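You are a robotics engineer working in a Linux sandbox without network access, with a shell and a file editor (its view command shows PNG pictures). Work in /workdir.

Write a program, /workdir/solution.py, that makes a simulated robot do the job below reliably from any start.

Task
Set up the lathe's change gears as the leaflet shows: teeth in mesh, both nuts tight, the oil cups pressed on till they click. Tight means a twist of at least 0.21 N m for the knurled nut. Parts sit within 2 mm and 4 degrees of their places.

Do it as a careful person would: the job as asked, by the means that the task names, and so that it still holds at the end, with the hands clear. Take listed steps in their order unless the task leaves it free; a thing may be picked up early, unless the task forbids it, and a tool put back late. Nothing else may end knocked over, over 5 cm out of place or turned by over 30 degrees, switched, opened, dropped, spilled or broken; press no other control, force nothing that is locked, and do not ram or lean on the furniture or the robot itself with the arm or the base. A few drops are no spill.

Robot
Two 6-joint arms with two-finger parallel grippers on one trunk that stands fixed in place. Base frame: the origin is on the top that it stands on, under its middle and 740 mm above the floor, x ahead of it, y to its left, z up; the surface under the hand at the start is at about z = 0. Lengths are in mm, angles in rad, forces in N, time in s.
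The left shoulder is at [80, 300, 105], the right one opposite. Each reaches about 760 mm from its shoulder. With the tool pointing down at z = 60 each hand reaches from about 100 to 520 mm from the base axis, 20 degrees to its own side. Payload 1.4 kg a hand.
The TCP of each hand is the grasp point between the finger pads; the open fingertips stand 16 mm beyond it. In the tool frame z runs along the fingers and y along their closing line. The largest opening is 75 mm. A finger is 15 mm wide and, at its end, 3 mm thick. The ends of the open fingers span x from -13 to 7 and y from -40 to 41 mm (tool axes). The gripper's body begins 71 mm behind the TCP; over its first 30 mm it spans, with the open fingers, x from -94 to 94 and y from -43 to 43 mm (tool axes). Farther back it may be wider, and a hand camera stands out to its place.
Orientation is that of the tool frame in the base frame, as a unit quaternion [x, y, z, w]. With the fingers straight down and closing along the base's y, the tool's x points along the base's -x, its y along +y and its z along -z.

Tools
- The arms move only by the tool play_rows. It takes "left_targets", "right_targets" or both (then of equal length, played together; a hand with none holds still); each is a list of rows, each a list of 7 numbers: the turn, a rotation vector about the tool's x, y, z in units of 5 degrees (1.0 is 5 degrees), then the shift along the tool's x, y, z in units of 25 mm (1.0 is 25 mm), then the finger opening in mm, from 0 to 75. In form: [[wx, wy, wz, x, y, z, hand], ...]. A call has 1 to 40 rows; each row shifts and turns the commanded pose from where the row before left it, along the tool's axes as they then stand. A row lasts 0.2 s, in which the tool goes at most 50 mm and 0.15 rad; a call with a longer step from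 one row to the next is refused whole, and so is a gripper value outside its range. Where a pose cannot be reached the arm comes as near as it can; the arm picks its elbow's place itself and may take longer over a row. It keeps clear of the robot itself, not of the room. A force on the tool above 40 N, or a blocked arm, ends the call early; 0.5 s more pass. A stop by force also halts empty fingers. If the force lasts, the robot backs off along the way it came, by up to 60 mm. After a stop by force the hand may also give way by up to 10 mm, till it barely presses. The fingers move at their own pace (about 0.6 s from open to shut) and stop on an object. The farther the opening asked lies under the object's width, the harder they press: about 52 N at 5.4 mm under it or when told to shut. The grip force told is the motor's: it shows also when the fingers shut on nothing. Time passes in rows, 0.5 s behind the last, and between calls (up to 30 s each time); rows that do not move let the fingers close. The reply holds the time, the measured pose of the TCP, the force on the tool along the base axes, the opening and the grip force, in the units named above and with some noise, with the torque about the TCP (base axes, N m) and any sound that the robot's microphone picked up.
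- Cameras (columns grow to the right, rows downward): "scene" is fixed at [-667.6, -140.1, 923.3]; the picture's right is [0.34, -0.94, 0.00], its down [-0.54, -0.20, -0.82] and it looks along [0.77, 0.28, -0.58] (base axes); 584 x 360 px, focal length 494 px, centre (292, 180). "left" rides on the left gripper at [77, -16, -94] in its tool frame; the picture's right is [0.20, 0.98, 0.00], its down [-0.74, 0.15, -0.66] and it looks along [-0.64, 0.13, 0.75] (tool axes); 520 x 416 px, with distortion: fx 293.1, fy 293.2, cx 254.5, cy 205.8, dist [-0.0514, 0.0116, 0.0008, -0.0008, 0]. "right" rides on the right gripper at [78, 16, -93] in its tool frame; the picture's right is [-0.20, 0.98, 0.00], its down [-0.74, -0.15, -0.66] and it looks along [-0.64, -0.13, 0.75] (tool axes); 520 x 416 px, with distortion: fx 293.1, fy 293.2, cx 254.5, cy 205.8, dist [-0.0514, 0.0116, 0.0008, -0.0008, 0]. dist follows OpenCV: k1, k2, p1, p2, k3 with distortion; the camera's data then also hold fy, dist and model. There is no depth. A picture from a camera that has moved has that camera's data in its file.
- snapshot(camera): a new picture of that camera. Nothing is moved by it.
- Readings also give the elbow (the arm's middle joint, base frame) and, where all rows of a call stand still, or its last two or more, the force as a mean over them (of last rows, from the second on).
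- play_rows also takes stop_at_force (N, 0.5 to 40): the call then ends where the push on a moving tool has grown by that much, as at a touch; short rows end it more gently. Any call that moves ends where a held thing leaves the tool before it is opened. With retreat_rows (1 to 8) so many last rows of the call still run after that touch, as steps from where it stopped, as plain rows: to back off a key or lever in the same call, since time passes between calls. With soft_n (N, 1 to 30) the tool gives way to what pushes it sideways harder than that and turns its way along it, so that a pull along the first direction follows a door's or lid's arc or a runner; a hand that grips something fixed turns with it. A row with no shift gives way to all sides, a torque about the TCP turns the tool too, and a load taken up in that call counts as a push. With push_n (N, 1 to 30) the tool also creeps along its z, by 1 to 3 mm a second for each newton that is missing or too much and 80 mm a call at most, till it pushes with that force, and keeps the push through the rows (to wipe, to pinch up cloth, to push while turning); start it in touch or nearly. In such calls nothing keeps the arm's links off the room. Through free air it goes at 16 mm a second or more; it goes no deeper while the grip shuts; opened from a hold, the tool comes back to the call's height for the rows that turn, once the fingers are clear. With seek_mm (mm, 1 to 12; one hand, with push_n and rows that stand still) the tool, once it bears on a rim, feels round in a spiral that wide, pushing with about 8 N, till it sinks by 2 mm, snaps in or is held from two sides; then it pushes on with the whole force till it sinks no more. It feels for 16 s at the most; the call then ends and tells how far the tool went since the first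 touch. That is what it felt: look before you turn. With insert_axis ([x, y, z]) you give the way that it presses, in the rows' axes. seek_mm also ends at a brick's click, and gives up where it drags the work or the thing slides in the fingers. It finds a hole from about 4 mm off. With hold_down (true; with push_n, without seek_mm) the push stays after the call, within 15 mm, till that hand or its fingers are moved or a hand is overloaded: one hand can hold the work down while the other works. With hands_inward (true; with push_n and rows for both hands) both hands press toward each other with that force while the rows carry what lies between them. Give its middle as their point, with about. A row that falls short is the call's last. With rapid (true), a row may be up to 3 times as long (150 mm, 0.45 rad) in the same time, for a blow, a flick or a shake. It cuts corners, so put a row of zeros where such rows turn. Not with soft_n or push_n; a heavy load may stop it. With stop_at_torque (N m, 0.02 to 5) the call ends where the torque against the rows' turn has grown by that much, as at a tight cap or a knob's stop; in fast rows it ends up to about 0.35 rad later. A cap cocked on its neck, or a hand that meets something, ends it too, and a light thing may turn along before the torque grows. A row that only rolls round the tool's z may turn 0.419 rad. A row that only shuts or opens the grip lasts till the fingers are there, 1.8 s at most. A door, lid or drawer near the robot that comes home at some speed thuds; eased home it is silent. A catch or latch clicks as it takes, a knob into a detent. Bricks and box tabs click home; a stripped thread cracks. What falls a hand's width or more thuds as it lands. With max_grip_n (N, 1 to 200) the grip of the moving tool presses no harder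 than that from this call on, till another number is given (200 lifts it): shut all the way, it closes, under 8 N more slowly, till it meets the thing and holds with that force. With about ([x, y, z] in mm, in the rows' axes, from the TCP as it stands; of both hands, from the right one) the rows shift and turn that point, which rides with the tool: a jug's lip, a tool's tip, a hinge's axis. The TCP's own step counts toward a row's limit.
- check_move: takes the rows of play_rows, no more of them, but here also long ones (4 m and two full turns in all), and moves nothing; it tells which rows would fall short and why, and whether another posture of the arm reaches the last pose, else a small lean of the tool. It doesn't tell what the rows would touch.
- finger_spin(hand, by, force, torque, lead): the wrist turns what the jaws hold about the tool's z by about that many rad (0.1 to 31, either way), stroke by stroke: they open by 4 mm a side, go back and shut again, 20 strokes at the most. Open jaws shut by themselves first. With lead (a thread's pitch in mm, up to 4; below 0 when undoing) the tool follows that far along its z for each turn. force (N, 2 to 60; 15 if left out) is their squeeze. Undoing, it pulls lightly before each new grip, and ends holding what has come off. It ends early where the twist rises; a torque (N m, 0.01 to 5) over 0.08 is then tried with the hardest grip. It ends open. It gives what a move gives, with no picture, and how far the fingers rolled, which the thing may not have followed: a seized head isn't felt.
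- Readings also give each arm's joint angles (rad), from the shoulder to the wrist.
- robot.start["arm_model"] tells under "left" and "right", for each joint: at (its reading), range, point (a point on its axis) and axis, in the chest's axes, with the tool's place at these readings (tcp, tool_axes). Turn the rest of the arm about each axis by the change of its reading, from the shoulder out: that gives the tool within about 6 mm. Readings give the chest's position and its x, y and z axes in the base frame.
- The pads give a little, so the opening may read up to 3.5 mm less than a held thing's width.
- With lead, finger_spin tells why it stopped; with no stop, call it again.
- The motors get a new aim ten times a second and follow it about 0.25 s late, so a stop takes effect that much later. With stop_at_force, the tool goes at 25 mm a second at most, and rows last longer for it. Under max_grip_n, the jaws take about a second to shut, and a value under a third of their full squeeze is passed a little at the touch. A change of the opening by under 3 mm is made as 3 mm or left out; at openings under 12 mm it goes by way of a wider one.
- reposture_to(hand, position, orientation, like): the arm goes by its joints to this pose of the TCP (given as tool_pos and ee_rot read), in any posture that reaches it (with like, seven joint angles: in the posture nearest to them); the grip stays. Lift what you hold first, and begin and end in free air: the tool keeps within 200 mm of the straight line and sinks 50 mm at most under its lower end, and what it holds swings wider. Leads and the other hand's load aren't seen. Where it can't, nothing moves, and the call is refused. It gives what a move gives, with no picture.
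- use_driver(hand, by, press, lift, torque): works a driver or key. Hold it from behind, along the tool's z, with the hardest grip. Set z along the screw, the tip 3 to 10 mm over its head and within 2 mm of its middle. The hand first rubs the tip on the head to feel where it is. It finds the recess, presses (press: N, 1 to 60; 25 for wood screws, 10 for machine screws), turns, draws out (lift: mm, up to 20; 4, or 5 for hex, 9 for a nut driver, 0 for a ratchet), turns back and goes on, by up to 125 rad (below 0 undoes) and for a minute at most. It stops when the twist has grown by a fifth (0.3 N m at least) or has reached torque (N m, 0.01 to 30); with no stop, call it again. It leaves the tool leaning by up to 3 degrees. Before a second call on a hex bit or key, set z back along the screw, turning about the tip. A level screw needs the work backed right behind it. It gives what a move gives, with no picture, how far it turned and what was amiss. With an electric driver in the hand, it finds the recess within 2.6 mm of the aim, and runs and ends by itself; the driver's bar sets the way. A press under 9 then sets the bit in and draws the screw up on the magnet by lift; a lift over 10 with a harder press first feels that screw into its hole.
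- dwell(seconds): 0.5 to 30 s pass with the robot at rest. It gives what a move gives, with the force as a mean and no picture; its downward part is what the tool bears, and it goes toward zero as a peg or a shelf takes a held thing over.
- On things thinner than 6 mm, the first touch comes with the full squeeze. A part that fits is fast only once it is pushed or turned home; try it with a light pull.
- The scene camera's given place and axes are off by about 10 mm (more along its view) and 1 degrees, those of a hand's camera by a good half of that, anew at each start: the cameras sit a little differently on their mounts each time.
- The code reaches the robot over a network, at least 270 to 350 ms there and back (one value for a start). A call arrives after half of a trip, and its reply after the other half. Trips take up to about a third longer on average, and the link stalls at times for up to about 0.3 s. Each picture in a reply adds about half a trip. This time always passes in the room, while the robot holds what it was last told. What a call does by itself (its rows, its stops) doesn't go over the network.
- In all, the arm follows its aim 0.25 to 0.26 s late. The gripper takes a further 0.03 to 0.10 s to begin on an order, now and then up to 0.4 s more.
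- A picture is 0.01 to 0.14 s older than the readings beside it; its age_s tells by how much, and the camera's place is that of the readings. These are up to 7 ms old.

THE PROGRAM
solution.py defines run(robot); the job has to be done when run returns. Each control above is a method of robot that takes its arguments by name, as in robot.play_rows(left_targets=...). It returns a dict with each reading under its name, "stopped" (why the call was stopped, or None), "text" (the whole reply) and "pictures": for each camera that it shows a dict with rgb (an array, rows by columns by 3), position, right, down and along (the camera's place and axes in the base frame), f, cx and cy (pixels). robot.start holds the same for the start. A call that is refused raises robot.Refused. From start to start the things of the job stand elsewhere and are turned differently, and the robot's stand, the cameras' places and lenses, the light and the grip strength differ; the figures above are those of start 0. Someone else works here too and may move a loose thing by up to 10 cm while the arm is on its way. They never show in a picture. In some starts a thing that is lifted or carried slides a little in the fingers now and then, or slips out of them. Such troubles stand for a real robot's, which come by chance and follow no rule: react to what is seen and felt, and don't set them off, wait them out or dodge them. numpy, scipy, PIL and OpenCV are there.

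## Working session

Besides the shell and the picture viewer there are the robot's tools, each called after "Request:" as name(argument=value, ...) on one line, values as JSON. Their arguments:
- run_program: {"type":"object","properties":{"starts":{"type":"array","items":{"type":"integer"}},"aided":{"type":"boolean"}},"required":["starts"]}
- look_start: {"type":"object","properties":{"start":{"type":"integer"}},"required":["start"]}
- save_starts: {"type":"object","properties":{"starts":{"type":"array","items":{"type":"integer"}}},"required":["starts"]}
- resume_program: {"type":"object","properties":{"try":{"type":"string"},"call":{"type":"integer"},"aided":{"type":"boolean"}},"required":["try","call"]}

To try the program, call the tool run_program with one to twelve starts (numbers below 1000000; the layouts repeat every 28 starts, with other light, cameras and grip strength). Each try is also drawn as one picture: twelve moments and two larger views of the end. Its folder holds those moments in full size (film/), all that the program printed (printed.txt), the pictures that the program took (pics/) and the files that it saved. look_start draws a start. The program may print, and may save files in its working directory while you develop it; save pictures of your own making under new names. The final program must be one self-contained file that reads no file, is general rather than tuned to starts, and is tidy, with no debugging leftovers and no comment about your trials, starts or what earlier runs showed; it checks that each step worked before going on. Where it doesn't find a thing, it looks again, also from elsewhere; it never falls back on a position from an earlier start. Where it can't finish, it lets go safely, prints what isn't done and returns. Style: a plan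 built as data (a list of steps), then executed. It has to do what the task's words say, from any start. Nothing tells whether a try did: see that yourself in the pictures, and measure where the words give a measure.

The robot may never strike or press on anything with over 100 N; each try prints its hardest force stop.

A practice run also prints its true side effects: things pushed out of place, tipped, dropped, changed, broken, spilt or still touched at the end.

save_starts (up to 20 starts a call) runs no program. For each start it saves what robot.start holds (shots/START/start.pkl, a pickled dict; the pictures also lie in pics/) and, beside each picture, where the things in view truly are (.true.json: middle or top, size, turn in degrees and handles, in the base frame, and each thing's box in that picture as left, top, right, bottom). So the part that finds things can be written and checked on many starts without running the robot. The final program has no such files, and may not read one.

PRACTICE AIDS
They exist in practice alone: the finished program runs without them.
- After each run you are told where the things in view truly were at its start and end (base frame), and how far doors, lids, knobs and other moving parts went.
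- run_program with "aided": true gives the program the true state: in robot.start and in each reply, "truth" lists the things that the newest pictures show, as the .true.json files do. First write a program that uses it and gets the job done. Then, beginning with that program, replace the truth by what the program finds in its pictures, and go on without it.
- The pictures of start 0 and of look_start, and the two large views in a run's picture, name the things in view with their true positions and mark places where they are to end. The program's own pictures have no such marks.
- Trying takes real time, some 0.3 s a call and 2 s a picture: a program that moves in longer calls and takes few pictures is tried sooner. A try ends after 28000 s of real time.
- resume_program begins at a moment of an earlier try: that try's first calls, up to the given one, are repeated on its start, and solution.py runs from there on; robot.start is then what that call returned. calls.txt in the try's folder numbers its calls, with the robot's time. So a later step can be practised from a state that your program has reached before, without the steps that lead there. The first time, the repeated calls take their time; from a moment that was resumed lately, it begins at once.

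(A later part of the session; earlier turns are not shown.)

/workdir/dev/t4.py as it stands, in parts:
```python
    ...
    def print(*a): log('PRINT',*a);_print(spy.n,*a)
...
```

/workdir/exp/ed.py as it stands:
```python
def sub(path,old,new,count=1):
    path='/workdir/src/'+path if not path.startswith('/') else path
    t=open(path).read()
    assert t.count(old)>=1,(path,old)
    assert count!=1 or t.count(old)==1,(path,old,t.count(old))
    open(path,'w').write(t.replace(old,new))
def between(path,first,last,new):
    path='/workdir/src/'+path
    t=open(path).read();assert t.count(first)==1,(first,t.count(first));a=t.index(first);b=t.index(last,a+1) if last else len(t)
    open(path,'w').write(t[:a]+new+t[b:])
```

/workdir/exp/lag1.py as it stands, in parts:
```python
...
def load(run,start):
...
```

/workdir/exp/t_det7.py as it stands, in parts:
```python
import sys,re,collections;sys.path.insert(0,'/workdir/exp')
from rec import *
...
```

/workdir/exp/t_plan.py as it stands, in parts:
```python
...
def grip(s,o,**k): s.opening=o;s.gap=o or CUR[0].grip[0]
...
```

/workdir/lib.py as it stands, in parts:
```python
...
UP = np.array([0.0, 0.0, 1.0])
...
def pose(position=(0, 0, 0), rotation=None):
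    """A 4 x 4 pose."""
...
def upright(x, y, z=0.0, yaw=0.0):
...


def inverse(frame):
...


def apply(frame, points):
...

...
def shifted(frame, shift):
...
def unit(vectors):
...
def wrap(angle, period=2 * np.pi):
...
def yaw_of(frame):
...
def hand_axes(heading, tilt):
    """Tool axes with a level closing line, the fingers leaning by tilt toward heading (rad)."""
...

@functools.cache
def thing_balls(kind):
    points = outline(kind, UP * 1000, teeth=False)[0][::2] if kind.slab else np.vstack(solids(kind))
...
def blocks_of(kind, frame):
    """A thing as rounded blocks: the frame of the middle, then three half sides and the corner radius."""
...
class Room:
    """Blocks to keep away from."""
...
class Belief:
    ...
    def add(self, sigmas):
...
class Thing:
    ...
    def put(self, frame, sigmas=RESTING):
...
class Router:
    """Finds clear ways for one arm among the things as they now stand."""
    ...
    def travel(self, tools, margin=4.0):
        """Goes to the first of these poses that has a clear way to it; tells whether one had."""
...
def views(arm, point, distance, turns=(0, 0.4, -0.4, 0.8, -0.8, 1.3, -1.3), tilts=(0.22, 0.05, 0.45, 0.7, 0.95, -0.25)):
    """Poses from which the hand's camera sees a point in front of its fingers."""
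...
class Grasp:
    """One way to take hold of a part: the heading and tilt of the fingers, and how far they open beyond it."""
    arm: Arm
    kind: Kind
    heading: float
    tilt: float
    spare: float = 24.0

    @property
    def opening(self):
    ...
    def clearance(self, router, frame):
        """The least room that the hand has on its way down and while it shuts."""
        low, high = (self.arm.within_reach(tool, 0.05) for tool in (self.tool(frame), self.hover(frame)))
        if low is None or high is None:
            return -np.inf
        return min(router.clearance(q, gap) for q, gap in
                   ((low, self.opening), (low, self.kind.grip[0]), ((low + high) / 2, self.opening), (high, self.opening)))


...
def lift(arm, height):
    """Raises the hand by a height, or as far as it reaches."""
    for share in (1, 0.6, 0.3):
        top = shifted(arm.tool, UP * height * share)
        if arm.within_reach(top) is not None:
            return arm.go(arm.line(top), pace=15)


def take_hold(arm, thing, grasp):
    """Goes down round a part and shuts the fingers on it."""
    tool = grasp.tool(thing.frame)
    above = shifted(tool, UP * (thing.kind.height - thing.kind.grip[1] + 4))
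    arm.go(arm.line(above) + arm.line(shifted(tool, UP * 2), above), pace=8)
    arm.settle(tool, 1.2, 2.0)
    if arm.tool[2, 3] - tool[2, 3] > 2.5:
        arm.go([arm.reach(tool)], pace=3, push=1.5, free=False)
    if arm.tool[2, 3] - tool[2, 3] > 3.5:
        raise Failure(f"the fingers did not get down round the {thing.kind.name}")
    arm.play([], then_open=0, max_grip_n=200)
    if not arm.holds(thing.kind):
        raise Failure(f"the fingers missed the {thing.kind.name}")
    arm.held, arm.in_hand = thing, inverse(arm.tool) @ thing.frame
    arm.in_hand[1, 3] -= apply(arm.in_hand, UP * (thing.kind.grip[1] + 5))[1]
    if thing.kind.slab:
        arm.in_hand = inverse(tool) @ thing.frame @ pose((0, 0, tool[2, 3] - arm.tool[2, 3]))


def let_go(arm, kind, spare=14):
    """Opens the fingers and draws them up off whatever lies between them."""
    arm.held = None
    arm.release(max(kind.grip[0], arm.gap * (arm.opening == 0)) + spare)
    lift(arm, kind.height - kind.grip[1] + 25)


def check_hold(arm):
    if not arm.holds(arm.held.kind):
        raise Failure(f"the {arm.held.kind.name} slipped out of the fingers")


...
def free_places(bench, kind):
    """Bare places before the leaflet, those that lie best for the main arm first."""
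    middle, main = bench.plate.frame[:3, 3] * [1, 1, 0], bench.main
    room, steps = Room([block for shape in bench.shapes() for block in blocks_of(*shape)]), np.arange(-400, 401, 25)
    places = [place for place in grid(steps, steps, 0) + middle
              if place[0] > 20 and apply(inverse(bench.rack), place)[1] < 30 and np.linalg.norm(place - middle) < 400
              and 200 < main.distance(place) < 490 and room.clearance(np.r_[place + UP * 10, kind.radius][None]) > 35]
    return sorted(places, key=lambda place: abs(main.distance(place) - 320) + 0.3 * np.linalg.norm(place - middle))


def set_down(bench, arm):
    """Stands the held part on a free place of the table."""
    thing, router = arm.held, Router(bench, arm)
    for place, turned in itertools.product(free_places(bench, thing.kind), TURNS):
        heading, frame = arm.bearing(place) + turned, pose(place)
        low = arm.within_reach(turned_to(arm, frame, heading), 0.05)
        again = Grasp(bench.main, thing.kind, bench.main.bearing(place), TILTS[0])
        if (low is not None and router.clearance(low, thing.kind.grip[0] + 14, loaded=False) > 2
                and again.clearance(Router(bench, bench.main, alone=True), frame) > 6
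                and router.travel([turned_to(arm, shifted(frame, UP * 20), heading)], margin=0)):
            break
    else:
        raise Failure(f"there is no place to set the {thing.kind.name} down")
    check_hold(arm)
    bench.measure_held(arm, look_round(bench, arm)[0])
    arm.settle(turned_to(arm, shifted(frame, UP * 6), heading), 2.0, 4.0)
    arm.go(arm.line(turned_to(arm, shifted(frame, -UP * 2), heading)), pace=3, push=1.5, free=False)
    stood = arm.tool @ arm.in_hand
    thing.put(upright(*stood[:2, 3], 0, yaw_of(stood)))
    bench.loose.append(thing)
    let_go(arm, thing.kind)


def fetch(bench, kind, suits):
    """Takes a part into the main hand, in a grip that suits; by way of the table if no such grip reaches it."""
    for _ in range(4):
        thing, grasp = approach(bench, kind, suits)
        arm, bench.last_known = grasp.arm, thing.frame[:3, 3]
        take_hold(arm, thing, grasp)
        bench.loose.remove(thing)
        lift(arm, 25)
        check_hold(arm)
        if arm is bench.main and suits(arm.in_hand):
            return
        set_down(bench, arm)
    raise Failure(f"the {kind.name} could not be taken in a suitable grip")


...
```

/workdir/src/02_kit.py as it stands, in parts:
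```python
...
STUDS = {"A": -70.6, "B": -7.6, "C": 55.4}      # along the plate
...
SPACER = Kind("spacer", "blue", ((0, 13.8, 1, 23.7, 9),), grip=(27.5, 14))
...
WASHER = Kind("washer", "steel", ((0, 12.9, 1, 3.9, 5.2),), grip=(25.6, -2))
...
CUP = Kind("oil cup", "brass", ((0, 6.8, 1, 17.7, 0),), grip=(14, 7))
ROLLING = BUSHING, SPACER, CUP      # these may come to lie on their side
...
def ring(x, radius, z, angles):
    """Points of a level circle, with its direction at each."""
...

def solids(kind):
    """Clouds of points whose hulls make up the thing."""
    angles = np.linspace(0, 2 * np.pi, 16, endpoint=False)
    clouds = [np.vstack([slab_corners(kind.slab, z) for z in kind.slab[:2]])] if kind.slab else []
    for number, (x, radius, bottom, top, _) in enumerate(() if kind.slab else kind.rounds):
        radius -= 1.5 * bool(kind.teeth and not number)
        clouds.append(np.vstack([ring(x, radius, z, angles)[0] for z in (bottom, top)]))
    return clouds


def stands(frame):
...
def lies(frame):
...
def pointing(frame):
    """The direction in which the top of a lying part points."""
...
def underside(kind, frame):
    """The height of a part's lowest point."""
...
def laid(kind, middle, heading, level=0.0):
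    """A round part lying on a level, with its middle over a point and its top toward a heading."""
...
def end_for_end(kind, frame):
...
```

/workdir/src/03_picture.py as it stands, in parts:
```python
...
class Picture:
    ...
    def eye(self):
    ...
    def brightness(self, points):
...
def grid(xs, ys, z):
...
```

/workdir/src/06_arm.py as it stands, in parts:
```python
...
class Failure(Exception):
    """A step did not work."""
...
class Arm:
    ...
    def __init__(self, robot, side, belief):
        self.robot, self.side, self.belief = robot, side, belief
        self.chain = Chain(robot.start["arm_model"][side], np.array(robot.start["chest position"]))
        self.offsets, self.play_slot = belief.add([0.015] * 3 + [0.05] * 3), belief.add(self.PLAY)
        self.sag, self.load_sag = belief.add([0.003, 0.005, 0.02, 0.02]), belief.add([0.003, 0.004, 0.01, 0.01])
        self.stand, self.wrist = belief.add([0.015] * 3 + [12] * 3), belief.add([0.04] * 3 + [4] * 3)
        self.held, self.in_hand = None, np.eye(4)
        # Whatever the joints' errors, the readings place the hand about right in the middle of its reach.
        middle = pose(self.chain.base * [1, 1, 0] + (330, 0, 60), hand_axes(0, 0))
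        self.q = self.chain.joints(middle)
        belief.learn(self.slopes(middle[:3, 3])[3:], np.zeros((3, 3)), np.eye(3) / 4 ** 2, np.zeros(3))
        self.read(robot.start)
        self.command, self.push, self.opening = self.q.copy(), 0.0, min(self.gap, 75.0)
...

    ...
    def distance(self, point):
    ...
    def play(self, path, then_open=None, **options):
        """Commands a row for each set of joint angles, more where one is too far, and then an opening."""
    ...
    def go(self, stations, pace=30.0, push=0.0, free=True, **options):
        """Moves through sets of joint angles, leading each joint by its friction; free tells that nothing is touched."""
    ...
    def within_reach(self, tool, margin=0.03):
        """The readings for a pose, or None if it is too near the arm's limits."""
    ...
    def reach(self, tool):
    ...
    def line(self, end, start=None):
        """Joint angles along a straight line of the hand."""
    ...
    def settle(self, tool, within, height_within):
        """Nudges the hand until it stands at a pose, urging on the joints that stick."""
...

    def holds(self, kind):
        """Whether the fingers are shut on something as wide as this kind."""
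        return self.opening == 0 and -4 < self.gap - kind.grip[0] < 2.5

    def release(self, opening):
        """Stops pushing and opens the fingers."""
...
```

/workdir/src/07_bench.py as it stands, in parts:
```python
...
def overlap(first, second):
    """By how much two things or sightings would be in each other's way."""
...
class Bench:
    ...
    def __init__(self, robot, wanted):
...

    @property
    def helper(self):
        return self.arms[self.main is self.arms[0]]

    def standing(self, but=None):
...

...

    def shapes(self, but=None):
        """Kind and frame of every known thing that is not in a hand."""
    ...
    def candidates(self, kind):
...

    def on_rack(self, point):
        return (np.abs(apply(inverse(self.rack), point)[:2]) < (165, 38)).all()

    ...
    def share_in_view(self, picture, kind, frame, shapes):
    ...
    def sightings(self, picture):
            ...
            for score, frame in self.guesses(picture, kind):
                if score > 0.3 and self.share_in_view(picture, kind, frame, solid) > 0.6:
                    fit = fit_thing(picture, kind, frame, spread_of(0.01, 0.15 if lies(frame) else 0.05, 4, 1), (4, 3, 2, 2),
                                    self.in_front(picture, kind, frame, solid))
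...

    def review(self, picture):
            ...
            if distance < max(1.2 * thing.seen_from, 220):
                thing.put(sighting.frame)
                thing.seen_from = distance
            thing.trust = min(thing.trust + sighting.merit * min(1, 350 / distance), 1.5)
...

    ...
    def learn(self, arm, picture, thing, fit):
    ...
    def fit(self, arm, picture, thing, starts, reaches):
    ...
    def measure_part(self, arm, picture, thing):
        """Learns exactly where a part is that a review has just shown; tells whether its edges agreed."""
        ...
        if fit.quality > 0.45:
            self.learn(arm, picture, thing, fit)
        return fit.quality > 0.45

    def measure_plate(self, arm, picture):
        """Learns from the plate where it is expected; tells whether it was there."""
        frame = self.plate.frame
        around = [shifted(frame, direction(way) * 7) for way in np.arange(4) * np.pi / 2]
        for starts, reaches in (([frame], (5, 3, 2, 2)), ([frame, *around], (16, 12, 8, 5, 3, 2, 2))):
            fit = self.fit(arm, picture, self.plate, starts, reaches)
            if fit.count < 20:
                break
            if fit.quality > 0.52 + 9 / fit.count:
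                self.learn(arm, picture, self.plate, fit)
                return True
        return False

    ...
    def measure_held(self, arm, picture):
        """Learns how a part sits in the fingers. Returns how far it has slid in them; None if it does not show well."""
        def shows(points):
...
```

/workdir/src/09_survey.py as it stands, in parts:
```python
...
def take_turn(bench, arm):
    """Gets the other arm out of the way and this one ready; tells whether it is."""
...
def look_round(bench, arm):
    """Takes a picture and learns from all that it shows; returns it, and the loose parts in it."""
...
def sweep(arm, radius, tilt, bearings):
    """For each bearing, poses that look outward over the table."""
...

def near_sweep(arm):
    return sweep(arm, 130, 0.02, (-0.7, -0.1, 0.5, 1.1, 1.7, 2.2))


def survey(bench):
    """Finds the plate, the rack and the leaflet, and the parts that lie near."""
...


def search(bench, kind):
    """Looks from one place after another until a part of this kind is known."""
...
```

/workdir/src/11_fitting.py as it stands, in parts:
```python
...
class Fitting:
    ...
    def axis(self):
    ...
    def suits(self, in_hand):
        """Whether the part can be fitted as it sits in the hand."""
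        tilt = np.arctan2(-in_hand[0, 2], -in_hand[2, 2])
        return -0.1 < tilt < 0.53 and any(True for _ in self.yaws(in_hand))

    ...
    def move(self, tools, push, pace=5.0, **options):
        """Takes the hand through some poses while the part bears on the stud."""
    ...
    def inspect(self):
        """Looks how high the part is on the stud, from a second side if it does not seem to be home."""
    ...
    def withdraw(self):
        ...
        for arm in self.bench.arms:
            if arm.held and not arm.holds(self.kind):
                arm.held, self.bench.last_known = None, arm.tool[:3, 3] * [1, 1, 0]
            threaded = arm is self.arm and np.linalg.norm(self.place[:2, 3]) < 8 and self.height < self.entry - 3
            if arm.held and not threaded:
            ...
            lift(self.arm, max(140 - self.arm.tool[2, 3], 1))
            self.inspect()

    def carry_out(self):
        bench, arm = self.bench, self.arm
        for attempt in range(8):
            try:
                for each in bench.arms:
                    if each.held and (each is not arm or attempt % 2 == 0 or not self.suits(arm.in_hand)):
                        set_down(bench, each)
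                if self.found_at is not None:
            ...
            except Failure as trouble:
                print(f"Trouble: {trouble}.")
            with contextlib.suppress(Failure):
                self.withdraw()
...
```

View /workdir/view/r.png

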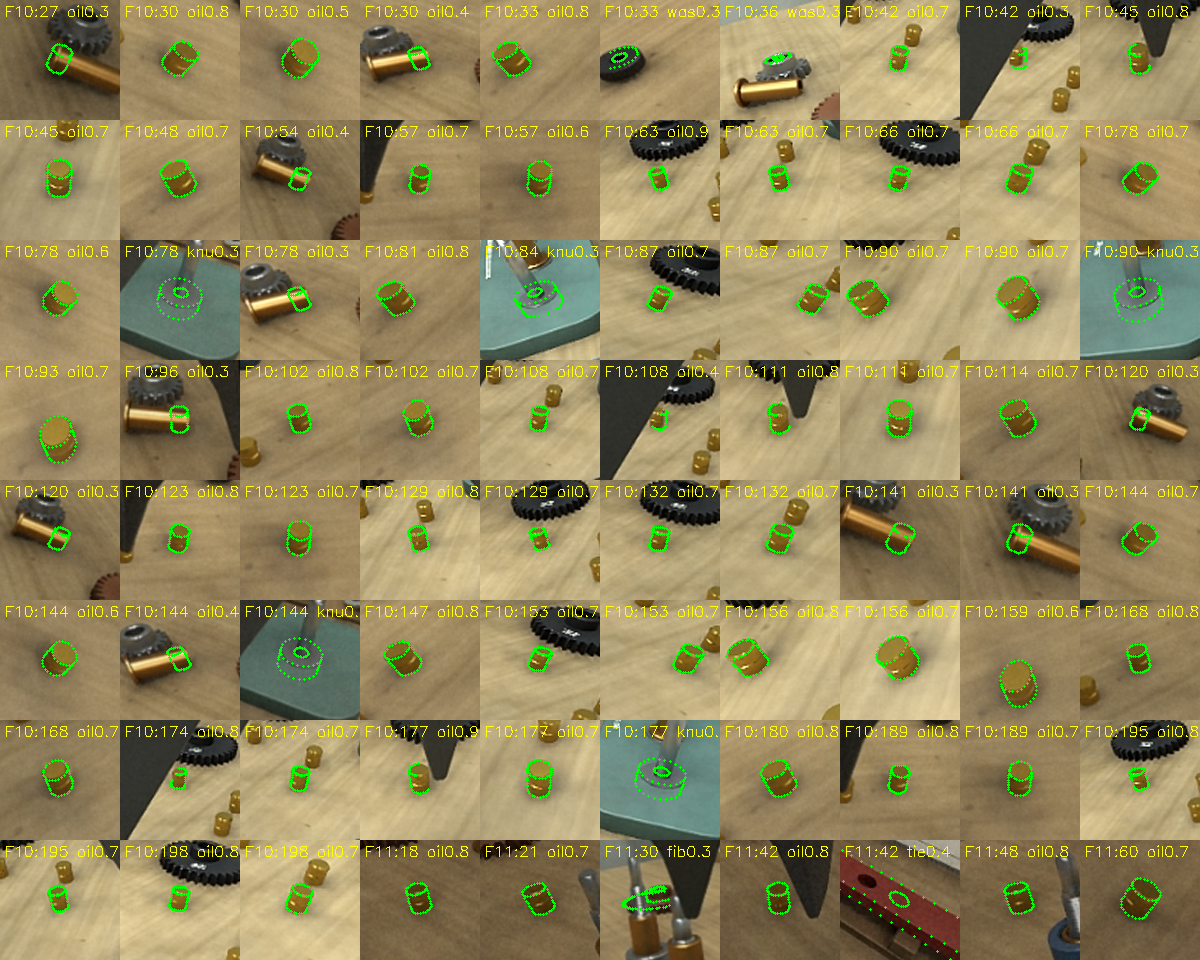

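```bash
cd /workdir; grep -h "PRINT" runs/04[4-6]_start*/log.txt | sed -E 's/^ *[0-9]+ +[0-9.]+ +//' | cut -c1-90 | sort | uniq -c | sort -rn | head -30; for r in runs/04[46]_start*; do echo -n "$r: "; grep -h "left the tool\|slipped\|slid in" $r/log.txt | grep PRINT | while read n rest; do awk -v n=$n '$1<=n && /=====/{k=$4" "$5} END{printf "%s(%s) ",k,n}' $r/log.txt; done; echo; done; python - <<'EOF'
import pickle,numpy as np
A=pickle.load(open('allt.pkl','rb'))
K={'gear plate','flanged bushing','small steel gear','large iron gear','small brass gear','large fiber gear','spacer','tie bar','thick washer','knurled nut','oil cup'}
for n in range(28):
    T=list(A[n].values());p=[t for t in T if t['name']=='gear plate'][0]
    print(n,'plate',np.round(p['centre'][:2]),[(t['name'],np.round(t['centre'][:2]).tolist(),np.round(t['size']).tolist()) for t in T if t['name'] not in K], sum(t['name']=='oil cup' for t in T))
EOF
```

```text
      8 PRINT Trouble: no bushing was found.
      7 PRINT All done.
      5 PRINT exit call cap
      3 PRINT Trouble: the tie bar could not be lined up with the stud.
      3 PRINT Trouble: stopped in row 6 (left hand): the held thing left the tool; the commanded p
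      2 PRINT fail knurled nut there is no clear way to the knurled nut
      2 PRINT Trouble: the washer sticks 4 mm above its seat.
      2 PRINT Trouble: the knurled nut slipped out of the fingers.
      2 PRINT Trouble: the fingers did not get down round the bushing.
      2 PRINT Trouble: stopped in row 9 (left hand): the held thing left the tool; the commanded p
      2 PRINT Trouble: stopped in row 4 (left hand): the held thing left the tool; the commanded p
      2 PRINT Trouble: stopped in row 3 (left hand): the held thing left the tool; the commanded p
      2 PRINT Trouble: stopped in row 1 (left hand): the held thing left the tool; the commanded p
      2 PRINT Trouble: no knurled nut was found.
      1 PRINT fail steel gear there is no clear way to the steel gear
      1 PRINT fail steel gear the fingers missed the steel gear
      1 PRINT fail bushing there is no clear way to the bushing
      1 PRINT fail bushing stopped in row 6 (left hand): the held thing left the tool; the command
      1 PRINT fail bushing stopped in row 3 (left hand): the held thing left the tool; the command
      1 PRINT Trouble: the washer sticks 6 mm above its seat.
      1 PRINT Trouble: the washer sticks 3 mm above its seat.
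      1 PRINT Trouble: the spacer sticks 24 mm above its seat.
      1 PRINT Trouble: the oil cup sticks 3 mm above its seat.
      1 PRINT Trouble: the left hand cannot reach [676. 389.  45.].
      1 PRINT Trouble: the left hand cannot reach [433. 224. 129.].
      1 PRINT Trouble: the fiber gear slipped out of the fingers.
      1 PRINT Trouble: the bushing sticks 88 mm above its seat.
      1 PRINT Trouble: stopped in row 8 (left hand): the force on the tool passed its limit at 48 
      1 PRINT Trouble: stopped in row 5 (left hand): the held thing left the tool; the commanded p
      1 PRINT Trouble: stopped in row 3 (left hand): the force on the tool passed its limit at 74 
runs/044_start1: knurled nut(555) knurled nut(593) knurled nut(645) 
runs/044_start2: fiber gear(301) fiber gear(313) fiber gear(323) knurled nut(545) knurled nut(601) knurled nut(724) 
runs/044_start3: fiber gear(268) 
runs/044_start5: iron gear(190) tie bar(590) 
runs/046_start1: iron gear(144) 
runs/046_start10: bushing B(52) 
runs/046_start11: 
runs/046_start12: 
runs/046_start14: 
runs/046_start15: 
runs/046_start18: tie bar(294) 
runs/046_start19: spacer C(163) 
0 plate [372. 169.] [('gear grease tin', [269.0, -410.0], [87.0, 87.0, 85.0])] 3
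1 plate [373. 145.] [] 3
2 plate [367. 154.] [] 1
3 plate [380. 175.] [] 1
4 plate [299. 173.] [] 1
5 plate [386. 190.] [] 1
6 plate [382. 163.] [] 2
7 plate [380. 175.] [] 1
8 plate [382. 164.] [] 1
9 plate [ 402. -187.] [] 1
10 plate [347. 134.] [] 1
11 plate [287. 195.] [] 2
12 plate [362. 197.] [] 1
13 plate [ 336. -126.] [] 2
14 plate [381. 196.] [] 1
15 plate [374. 172.] [] 1
16 plate [255.  38.] [] 1
17 plate [239. 104.] [] 2
18 plate [379. 203.] [] 1
19 plate [388. 163.] [] 1
20 plate [260. 318.] [] 2
21 plate [374. 163.] [] 2
22 plate [380. 208.] [] 1
23 plate [355. 168.] [] 1
24 plate [340. 168.] [] 1
25 plate [370. 186.] [] 1
26 plate [354. 155.] [] 2
27 plate [379. 174.] [] 2
```

```bash
cd /workdir; python - <<'EOF'
import pickle,numpy as np,cv2
ims=[]
for n in (0,5,9,15,16,17):
    s=pickle.load(open(f'shots/{n}/start.pkl','rb'));im=np.ascontiguousarray(s['pictures']['scene']['rgb'][:,:,::-1]);cv2.putText(im,str(n),(5,20),0,.7,(0,255,255),2);ims.append(im)
cv2.imwrite('view/r.png',np.vstack([np.hstack(ims[k:k+2]) for k in(0,2,4)]))
EOF
```

```text
(no output)
```

View /workdir/view/r.png

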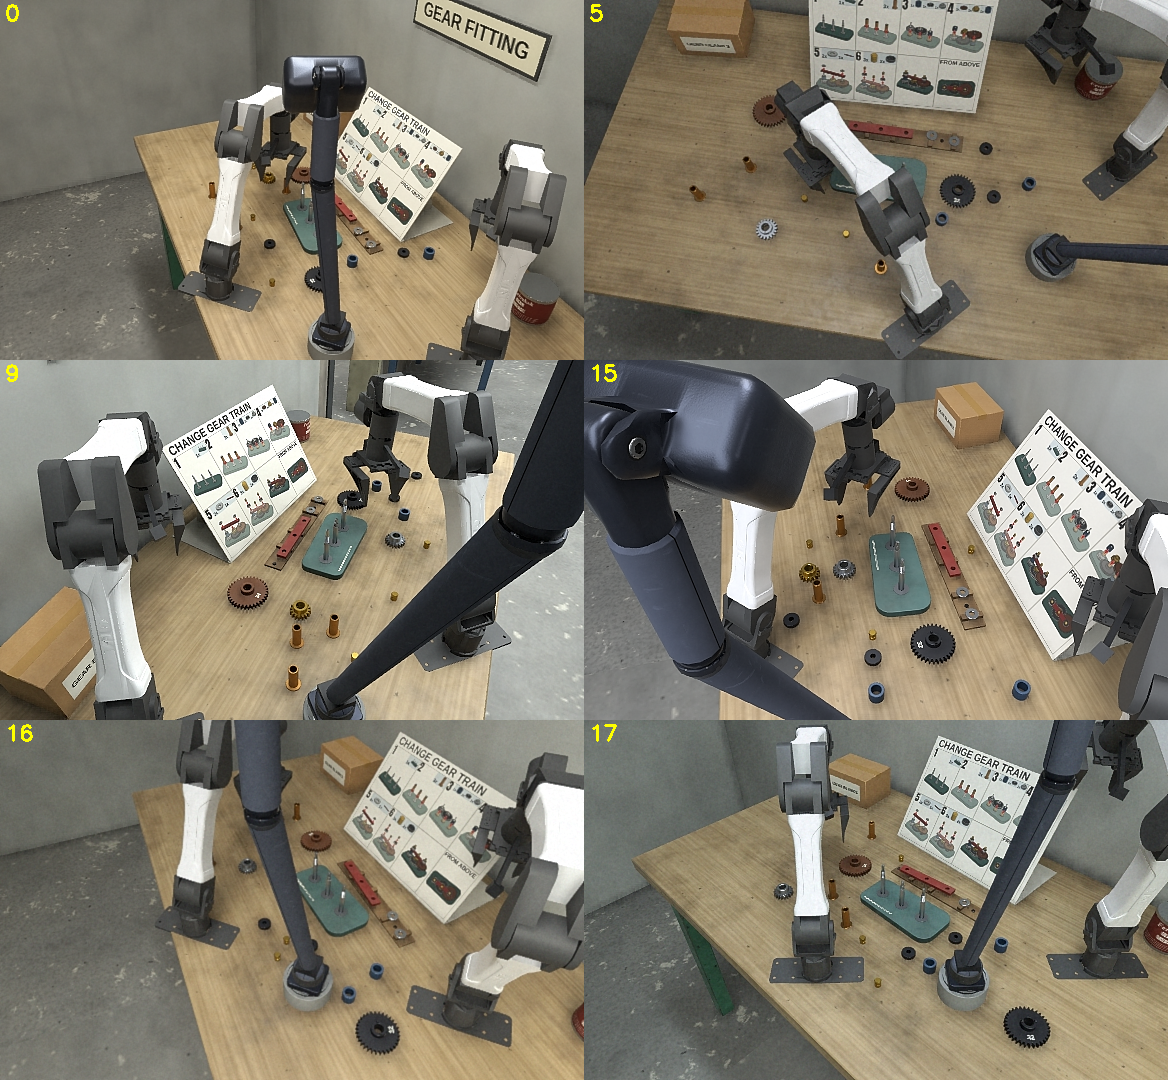

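```bash
cd /workdir; cat > src/10_fetch.py <<'EOF'


# ---------------------------------------------------------------- picking up and setting down

TURNS = (0, 0.3, -0.3, 0.6, -0.6, 0.9, -0.9, 1.2, -1.2, 1.5, -1.5, 1.8, -1.8)
TILTS = (0.22, 0.35, 0.1, 0.47, -0.05, -0.2, 0.6, -0.35, 0.7, 0.8, -0.5, 0.87, 0.94, 1.0)


class Hemmed(Failure):
    """There is no clear way to a part."""


def tilt_in(in_hand):
    """The tilt of the hand at which the part in it is upright."""
    return np.arctan2(-in_hand[0, 2], -in_hand[2, 2])


def by_ends(in_hand):
    return abs(in_hand[1, 2]) > 0.7


def trouble_with(in_hand):
    """The cost of a grip that does not suit: least if it can stand the part up, most if it must lay it down twice."""
    tilt = tilt_in(in_hand)
    return 7 if by_ends(in_hand) else 4 if -0.92 < tilt < 1.02 else 7 if -2.49 < tilt < 0 else 10 if 0 < tilt < 2.6 else 13


@dataclass
class Grasp:
    """One way to take hold of a part: the heading and tilt of the fingers, and how far they open beyond it."""
    arm: Arm
    kind: Kind
    heading: float
    tilt: float
    spare: float = 24.0
    flush: bool = False         # the fingertips go down to what the part lies on
    endwise: bool = False       # they take a lying part by its two ends

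    @property
    def width(self):
        return self.kind.height - 1 if self.endwise else self.kind.grip[0]

    @property
    def opening(self):
        return self.width + self.spare

    @property
    def low(self):
        return 1.5 if self.flush else self.kind.grip[1]

    def tool(self, frame, above=0.0):
        """The hand's pose round a part that is at this frame."""
        heading, anchor = self.heading, frame[:3, 3]
        if self.kind.slab:
            heading += wrap(yaw_of(frame) - heading, np.pi)
        elif lies(frame):
            heading += wrap(pointing(frame) + self.endwise * np.pi / 2 - heading, np.pi)
            anchor = apply(frame, UP * self.kind.height * (0.5 if self.endwise else 0.72))
        axes = hand_axes(heading, self.tilt)
        height = underside(self.kind, frame) + self.low + 16 * np.cos(self.tilt) + 7 * abs(np.sin(self.tilt))
        return pose((anchor - axes @ [4.5 * self.tilt, 0, 12]) * [1, 1, 0] + UP * (height + above), axes)

    def hover(self, frame):
        return self.tool(frame, self.kind.height - self.low + 6) @ pose((0, 0, -20))

    def clearance(self, router, frame):
        """The least room that the hand has on its way down and while it shuts."""
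        low = self.arm.within_reach(self.tool(frame), 0.05)
        high = None if low is None else self.arm.within_reach(self.hover(frame), 0.05)
        if high is None:
            return -np.inf
        return min(router.clearance(q, gap) for q, gap in
                   ((low, self.opening), (low, self.width), ((low + high) / 2, self.opening), (high, self.opening)))


def grasps(bench, arm, thing, suits, least):
    """An arm's ways to take a part with at least some room, each with its cost: roomy ones first, and those that suit."""
    kind, frame, ranked = thing.kind, thing.frame, []
    router, bearing = Router(bench, arm, but=thing, alone=True), arm.bearing(frame[:3, 3])
    flush = lies(frame) or kind is WASHER and not bench.on_rack(frame[:3, 3])
    if lies(frame):
        headings = [(pointing(frame) + quarter * np.pi / 2, quarter % 2 == 1) for quarter in range(4)]
    else:
        headings = [(heading, False) for heading in (yaw_of(frame) + np.array([0, np.pi]) if kind.slab else bearing + np.array(TURNS))]
    for tilt in TILTS:
        costs, suited = [], None
        for (heading, endwise), spare in itertools.product(headings, (24, 14, 8)[:2 + (least < 0)]):
            grasp = Grasp(arm, kind, heading, tilt, spare, flush, endwise)
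            room = grasp.clearance(router, frame)
            if room > least:
                in_hand = inverse(grasp.tool(frame)) @ frame
                suited = arm is bench.main and suits(in_hand) if suited is None else suited
                costs.append((3 * abs(tilt - TILTS[0]) + 0.5 * abs(wrap(heading - bearing)) + (24 - spare) / 12
                              + 0.6 * max(8 - room, 0) + (0 if suited else trouble_with(in_hand)), grasp))
        ranked += sorted(costs, key=lambda pair: pair[0])[:4]
        if ranked and min(cost for cost, _ in ranked) < 0.5:
            break
    return sorted(ranked, key=lambda pair: pair[0])


def choices(bench, things, suits, least):
    """The things, each with a grasp: the main arm's good ones, then those that take more trouble."""
    costly = []
    for thing in things:
        ranked = grasps(bench, bench.main, thing, suits, least)
        good = [(thing, grasp) for cost, grasp in ranked[:6] if cost < 6]
        yield from good
        costly += [(cost, thing, grasp) for cost, grasp in ranked[len(good):]]
    for thing in things:
        costly += [(cost + 1, thing, grasp) for cost, grasp in grasps(bench, bench.helper, thing, suits, least)]
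    yield from (choice[1:] for choice in sorted(costly, key=lambda choice: choice[0])[:30])


def approach(bench, find, suits, least):
    """Takes a hand to just above one of the things that find gives, and measures it; returns it and the grasp."""
    for _ in range(8):
        for thing, grasp in choices(bench, find(), suits, least):
            arm, expected = grasp.arm, thing.frame
            if take_turn(bench, arm):
                arm.opening = grasp.opening
                if Router(bench, arm).travel([grasp.hover(expected)], margin=0):
                    break
        else:
            raise Hemmed("there is no clear way to the part")
        picture, seen = look_round(bench, arm)
        if thing not in seen or not bench.measure_part(arm, picture, thing):
            thing.trust = min(thing.trust, bench.TRUSTED)
            bench.lose(thing.kind, expected[:3, 3])
        elif (np.linalg.norm((thing.frame - expected)[:3, 3]) < 12 and thing.frame[:3, 2] @ expected[:3, 2] > 0.9
              and grasp.clearance(Router(bench, arm, but=thing), thing.frame) > least):
            return thing, grasp
    raise Failure("the part could not be seen well from close by")


def lift(arm, height):
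    """Raises the hand by a height, or as far as it reaches."""
    for share in (1, 0.6, 0.3):
        top = shifted(arm.tool, UP * height * share)
        if arm.within_reach(top) is not None:
            return arm.go(arm.line(top), pace=15)


def take_hold(arm, thing, grasp):
    """Goes down round a part and shuts the fingers on it."""
    tool = grasp.tool(thing.frame)
    above = shifted(tool, UP * (thing.kind.height - grasp.low + 4))
    arm.go(arm.line(above) + arm.line(shifted(tool, UP * 2), above), pace=8)
    arm.settle(tool, 1.2, 2.0)
    if grasp.flush or arm.tool[2, 3] - tool[2, 3] > 2.5:
        arm.go([arm.reach(shifted(tool, -UP * 2 * grasp.flush))], pace=3, push=1.5, free=False)
    if arm.tool[2, 3] - tool[2, 3] > 3.5:
        raise Failure(f"the fingers did not get down round the {thing.kind.name}")
    arm.width = grasp.width
    arm.play([], then_open=0, max_grip_n=200)
    if not arm.holds:
        raise Failure(f"the fingers missed the {thing.kind.name}")
    arm.held = thing
    if grasp.flush or thing.kind.slab:
        sunk = grasp.low if grasp.flush else tool[2, 3] - arm.tool[2, 3]
        arm.in_hand = inverse(shifted(tool, -UP * sunk)) @ thing.frame
    else:
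        arm.in_hand = inverse(arm.tool) @ thing.frame
        arm.in_hand[1, 3] -= apply(arm.in_hand, UP * (grasp.low + 5))[1]


def pick_up(bench, find, suits, least=1.0):
    """Lifts one of the things that find gives off the table; returns the arm that has it."""
    thing, grasp = approach(bench, find, suits, least)
    take_hold(grasp.arm, thing, grasp)
    bench.loose.remove(thing)
    lift(grasp.arm, 25)
    check_hold(grasp.arm)
    return grasp.arm


def let_go(arm, kind, spare=14):
    """Opens the fingers and draws them up off whatever lies between them."""
    arm.held = None
    arm.release(max(arm.width, arm.gap * (arm.opening == 0)) + spare)
    lift(arm, kind.height - kind.grip[1] + 25)


def check_hold(arm):
    if not arm.holds:
        raise Failure(f"the {arm.held.kind.name} slipped out of the fingers")


def putting(arm, place, heading, tilt):
    """The hand's pose at which the held part touches the table at a place."""
    kind, tool = arm.held.kind, pose(rotation=hand_axes(heading, tilt))
    frame = tool @ arm.in_hand
    return shifted(tool, place - apply(frame, kind.middle) * [1, 1, 0] - UP * underside(kind, frame))


def settled(kind, frame):
    """How a part comes to rest on the table that is let go at this frame."""
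    middle = apply(frame, kind.middle)
    if lies(frame):
        return laid(kind, middle, pointing(frame))
    standing = upright(*middle[:2], 0, yaw_of(frame))
    return standing if stands(frame) else end_for_end(kind, standing)


def resting_tilts(kind, in_hand):
    """For each way in which a held part may rest, upright first: the tilts of the hand at which it is let go."""
    if by_ends(in_hand):
        yield TILTS[:4]
        return
    for quarters in (0, 1, -1, 2) if kind in ROLLING else (0,):
        tilt = wrap(tilt_in(in_hand) + quarters * np.pi / 2)
        leans = (0, 0.12, 0.24, 0.35)[:4 if kind in ROLLING else 2] if abs(tilt) > 0.5 else (0,)
        yield [tilt - np.sign(tilt) * lean for lean in leans if -0.8 < tilt - np.sign(tilt) * lean < 1.05]


def free_places(bench, kind, margin):
    """Bare places before the leaflet, those that lie best for the main arm first."""
    middle, main = bench.plate.frame[:3, 3] * [1, 1, 0], bench.main
    room, steps = Room([block for shape in bench.shapes() for block in blocks_of(*shape)]), np.arange(-400, 401, 25)
    radius = max(kind.radius, kind.height / 2)
    places = [place for place in grid(steps, steps, 0) + middle
              if place[0] > 20 + 0.15 * abs(place[1]) and apply(inverse(bench.rack), place)[1] < 30
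              and np.linalg.norm(place - middle) < 400 and 200 < main.distance(place) < 490
              and room.clearance(np.r_[place + UP * 10, radius][None]) > margin]
    return sorted(places, key=lambda place: abs(main.distance(place) - 320) + 0.3 * np.linalg.norm(place - middle))


def puttings(bench, arm):
    """Places, headings and tilts for setting the held part down: first those from which it is best taken again."""
    kind, main = arm.held.kind, bench.main
    router, afterwards = Router(bench, arm), Router(bench, main, alone=True)

    def askew(putting_as):
        frame = putting(arm, *putting_as) @ arm.in_hand
        return abs(wrap(pointing(frame) + np.pi - main.bearing(putting_as[0]))) if lies(frame) else 0

    def handy(frame):
        if stands(frame):
            return Grasp(main, kind, main.bearing(frame[:3, 3]), TILTS[0]).clearance(afterwards, frame) > 6
        heading = pointing(frame) + np.pi if lies(frame) else main.bearing(frame[:3, 3])
        return Grasp(main, kind, heading, 0.8, flush=lies(frame)).clearance(afterwards, frame) > 4
    for tilts, strict in itertools.product(resting_tilts(kind, arm.in_hand), (True, False)):
        for tilt, place in itertools.product(tilts, free_places(bench, kind, 35 if strict else 20) if tilts else []):
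            for way in sorted(((place, arm.bearing(place) + turned, tilt) for turned in TURNS), key=askew):
                tool = putting(arm, *way)
                low = arm.within_reach(tool, 0.05)
                if (low is not None and router.clearance(low, arm.width + 14, loaded=False) > 2
                        and (not strict or handy(settled(kind, tool @ arm.in_hand)))):
                    yield way


def set_down(bench, arm):
    """Puts the held part on a free place of the table, upright if the grip allows it."""
    thing, router = arm.held, Router(bench, arm)
    for way in itertools.islice(puttings(bench, arm), 200):
        if router.travel([shifted(putting(arm, *way), UP * 20)], margin=0):
            break
    else:
        raise Failure(f"there is no place to set the {thing.kind.name} down")
    check_hold(arm)
    bench.measure_held(arm, look_round(bench, arm)[0])
    arm.settle(shifted(putting(arm, *way), UP * 7), 2.0, 4.0)
    arm.go(arm.line(shifted(putting(arm, *way), -UP * 3)), pace=3, push=1.5, free=False)
    thing.put(settled(thing.kind, arm.tool @ arm.in_hand))
    bench.loose.append(thing)
    let_go(arm, thing.kind)


def make_room(bench, kind):
    """Moves aside a loose part that lies close to one of this kind; tells whether there was one to move."""
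    pairs = [(overlap(thing, other), other) for thing in bench.candidates(kind) for other in bench.loose
             if other.kind is not kind and other.trust > bench.TRUSTED and not bench.on_rack(other.frame[:3, 3])]
    for nearness, other in sorted(pairs, key=lambda pair: -pair[0]):
        with contextlib.suppress(Hemmed):
            if nearness > -25:
                set_down(bench, pick_up(bench, lambda: [other] * (other.trust > bench.TRUSTED), lambda _: False))
                return True
    return False


def fetch(bench, kind, suits):
    """Takes a part into the main hand, in a grip that suits; by way of the table if no such grip reaches it."""
    find = functools.partial(search, bench, kind)
    for _ in range(7):
        try:
            arm = pick_up(bench, find, suits)
        except Hemmed:
            if make_room(bench, kind):
                continue
            arm = pick_up(bench, find, suits, least=-2.5)
        if arm is bench.main and suits(arm.in_hand):
            return
        set_down(bench, arm)
    raise Failure(f"the {kind.name} could not be taken in a suitable grip")
EOF
cat > /tmp/e4.py <<'EOF'
import sys;sys.path.insert(0,'/workdir/exp')
from ed import *
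sub('02_kit.py','def solids(kind):','@functools.cache\ndef solids(kind):')
sub('06_arm.py','''    def holds(self, kind):
        """Whether the fingers are shut on something as wide as this kind."""
        return self.opening == 0 and -4 < self.gap - kind.grip[0] < 2.5''','''    @property
    def holds(self):
        """Whether the fingers are shut on something as wide as what they went for."""
        return self.opening == 0 and -4 < self.gap - self.width < 2.5''')
sub('06_arm.py','self.held, self.in_hand = None, np.eye(4)','self.held, self.in_hand, self.width = None, np.eye(4), 0.0')
sub('07_bench.py','''    def on_rack(self, point):''','''    def lose(self, kind, point):
        """Notes that a part went missing near a point, and may have fallen over."""
        self.last_known = point * [1, 1, 0]
        self.toppled.add(kind)

    def at_stud(self, point):
        return min(np.linalg.norm((apply(self.plate.frame, (x, 0, 0)) - point)[:2]) for x in STUDS.values()) < 12

    def on_rack(self, point):''')
sub('07_bench.py','''                if score > 0.3 and self.share_in_view(picture, kind, frame, solid) > 0.6:
''','''                if (score > 0.3 and not self.at_stud(apply(frame, kind.middle))
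                        and self.share_in_view(picture, kind, frame, solid) > 0.6):
''')
sub('07_bench.py','''                thing.put(sighting.frame)
''','''                reverse = thing.kind in (SPACER, CUP) and thing.frame[:3, 2] @ sighting.frame[:3, 2] < -0.5
                thing.put(end_for_end(thing.kind, sighting.frame) if reverse else sighting.frame)
''')
sub('07_bench.py','''            self.learn(arm, picture, thing, fit)
        return fit.quality > 0.45
''','''            self.learn(arm, picture, thing, fit)
            if thing.kind is CUP and CUP in self.toppled and self.wrong_way_round(picture, thing.frame):
                thing.put(end_for_end(CUP, thing.frame))
        return fit.quality > 0.45

    @staticmethod
    def wrong_way_round(picture, frame):
        """Whether a cup shows its dark bore where its top should be, or its top where the bore should."""
        facing = unit(apply(inverse(frame), picture.eye) - CUP.middle)[2]
        middle, rim = (apply(frame, np.vstack([ring(0, radius, CUP.height if facing > 0 else 1, np.arange(12) * np.pi / 6)[0]
                                               for radius in radii])) for radii in ((1, 2, 3), (5, 6)))
        if abs(facing) < 0.35 or not picture.shows(np.vstack([middle, rim])).all():
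            return False
        return (np.percentile(picture.brightness(middle), 25) - np.median(picture.brightness(rim)) < -0.6) == (facing > 0)
''')
between('09_survey.py','def near_sweep(arm):','def survey(bench):','''def near_sweep(arm, shift=0.0):
    return sweep(arm, 130, 0.02, np.array((-0.7, -0.1, 0.5, 1.1, 1.7, 2.2)) + shift)


''')
between('09_survey.py','def search(bench, kind):',None,'''def visit(bench, arm, poses):
    """Looks round from the first of these poses that the arm can get to."""
    if take_turn(bench, arm):
        arm.opening = 0.0
        if Router(bench, arm).travel(poses):
            look_round(bench, arm)


def search_places(bench):
    """Arms, each with poses to look from, that together cover the table; other poses after each search in vain."""
    main, helper, shift = bench.main, bench.helper, wrap(0.19 * bench.searches, 0.5)
    bearings = np.array((1.9, 1.4, 0.9, 0.4, -0.1, -0.6)) + shift
    yield from sweep(main, 300, 0.25, bearings)
    yield from near_sweep(main, shift)
    for point in apply(bench.plate.frame, [(x, y, 0) for x in (-110, 0, 110) for y in (-75, 75)]):
        turned = 0.7 * np.sign(wrap(main.bearing(bench.plate.frame[:3, 3]) - main.bearing(point))) + 2 * shift
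        yield main, views(main, point, 140, turns=(turned, turned / 2, 0), tilts=(-0.1, 0.1, 0.3, 0.5, 0.7))
    yield from sweep(main, 440, 0.55, bearings[1:] + 0.2)
    yield from near_sweep(helper, shift)
    yield from sweep(helper, 300, 0.25, bearings[:4])


def search(bench, kind):
    """The parts of a kind. Looks round where one went missing, and everywhere if none is known."""
    main, point, bench.last_known = bench.main, bench.last_known, None
    enough = min(len(bench.candidates(kind)) + 1, bench.wanted.count(kind))
    for turned in () if point is None else (0, 0.9, -0.9):
        if len(bench.candidates(kind)) < enough:
            visit(bench, main, views(main, point, 150, turns=(turned, turned / 2)))
    for arm, poses in search_places(bench):
        if not bench.candidates(kind):
            visit(bench, arm, poses)
    if not bench.candidates(kind):
        bench.toppled.add(kind)
        bench.searches += 1
        raise Failure(f"no {kind.name} was found")
    return bench.candidates(kind)
''')
sub('11_fitting.py','''        tilt = np.arctan2(-in_hand[0, 2], -in_hand[2, 2])
        return -0.1 < tilt < 0.53 and any(''','''        return not by_ends(in_hand) and -0.1 < tilt_in(in_hand) < 0.53 and any(''')
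sub('11_fitting.py','''            if arm.held and not arm.holds(self.kind):
                arm.held, self.bench.last_known = None, arm.tool[:3, 3] * [1, 1, 0]
''','''            if arm.held and not arm.holds:
                self.bench.lose(arm.held.kind, arm.tool[:3, 3])
                arm.held = None
''')
sub('11_fitting.py','''            self.inspect()

    def carry_out''','''            self.inspect()
            if self.found_at is None:
                self.bench.lose(self.kind, self.axis[:3, 3])

    def carry_out''')
sub('11_fitting.py','''                    if each.held and (each is not arm or attempt % 2 == 0 or not self.suits(arm.in_hand)):
''','''                    usable = each is arm and each.held and each.held.kind is self.kind and self.suits(arm.in_hand)
                    if each.held and (attempt % 2 == 0 or not usable):
''')
sub('11_fitting.py','''                print(f"Trouble: {trouble}.")
''','''                print(f"Trouble with the {self.kind.name}: {trouble}.")
                bench.toppled.add(self.kind)
''')
EOF
python /tmp/e4.py; grep -n "holds(\|turned_to\|last_known" src/*.py; python build.py; python -c "import lib"
```

```text
src/06_arm.py:237:    def holds(self):
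src/07_bench.py:42:        self.main = self.plate = self.rack = self.last_known = None
src/07_bench.py:72:        self.last_known = point * [1, 1, 0]
src/09_survey.py:134:    main, point, bench.last_known = bench.main, bench.last_known, None
src/11_fitting.py:333:                bench.last_known = None
2288 lines
```

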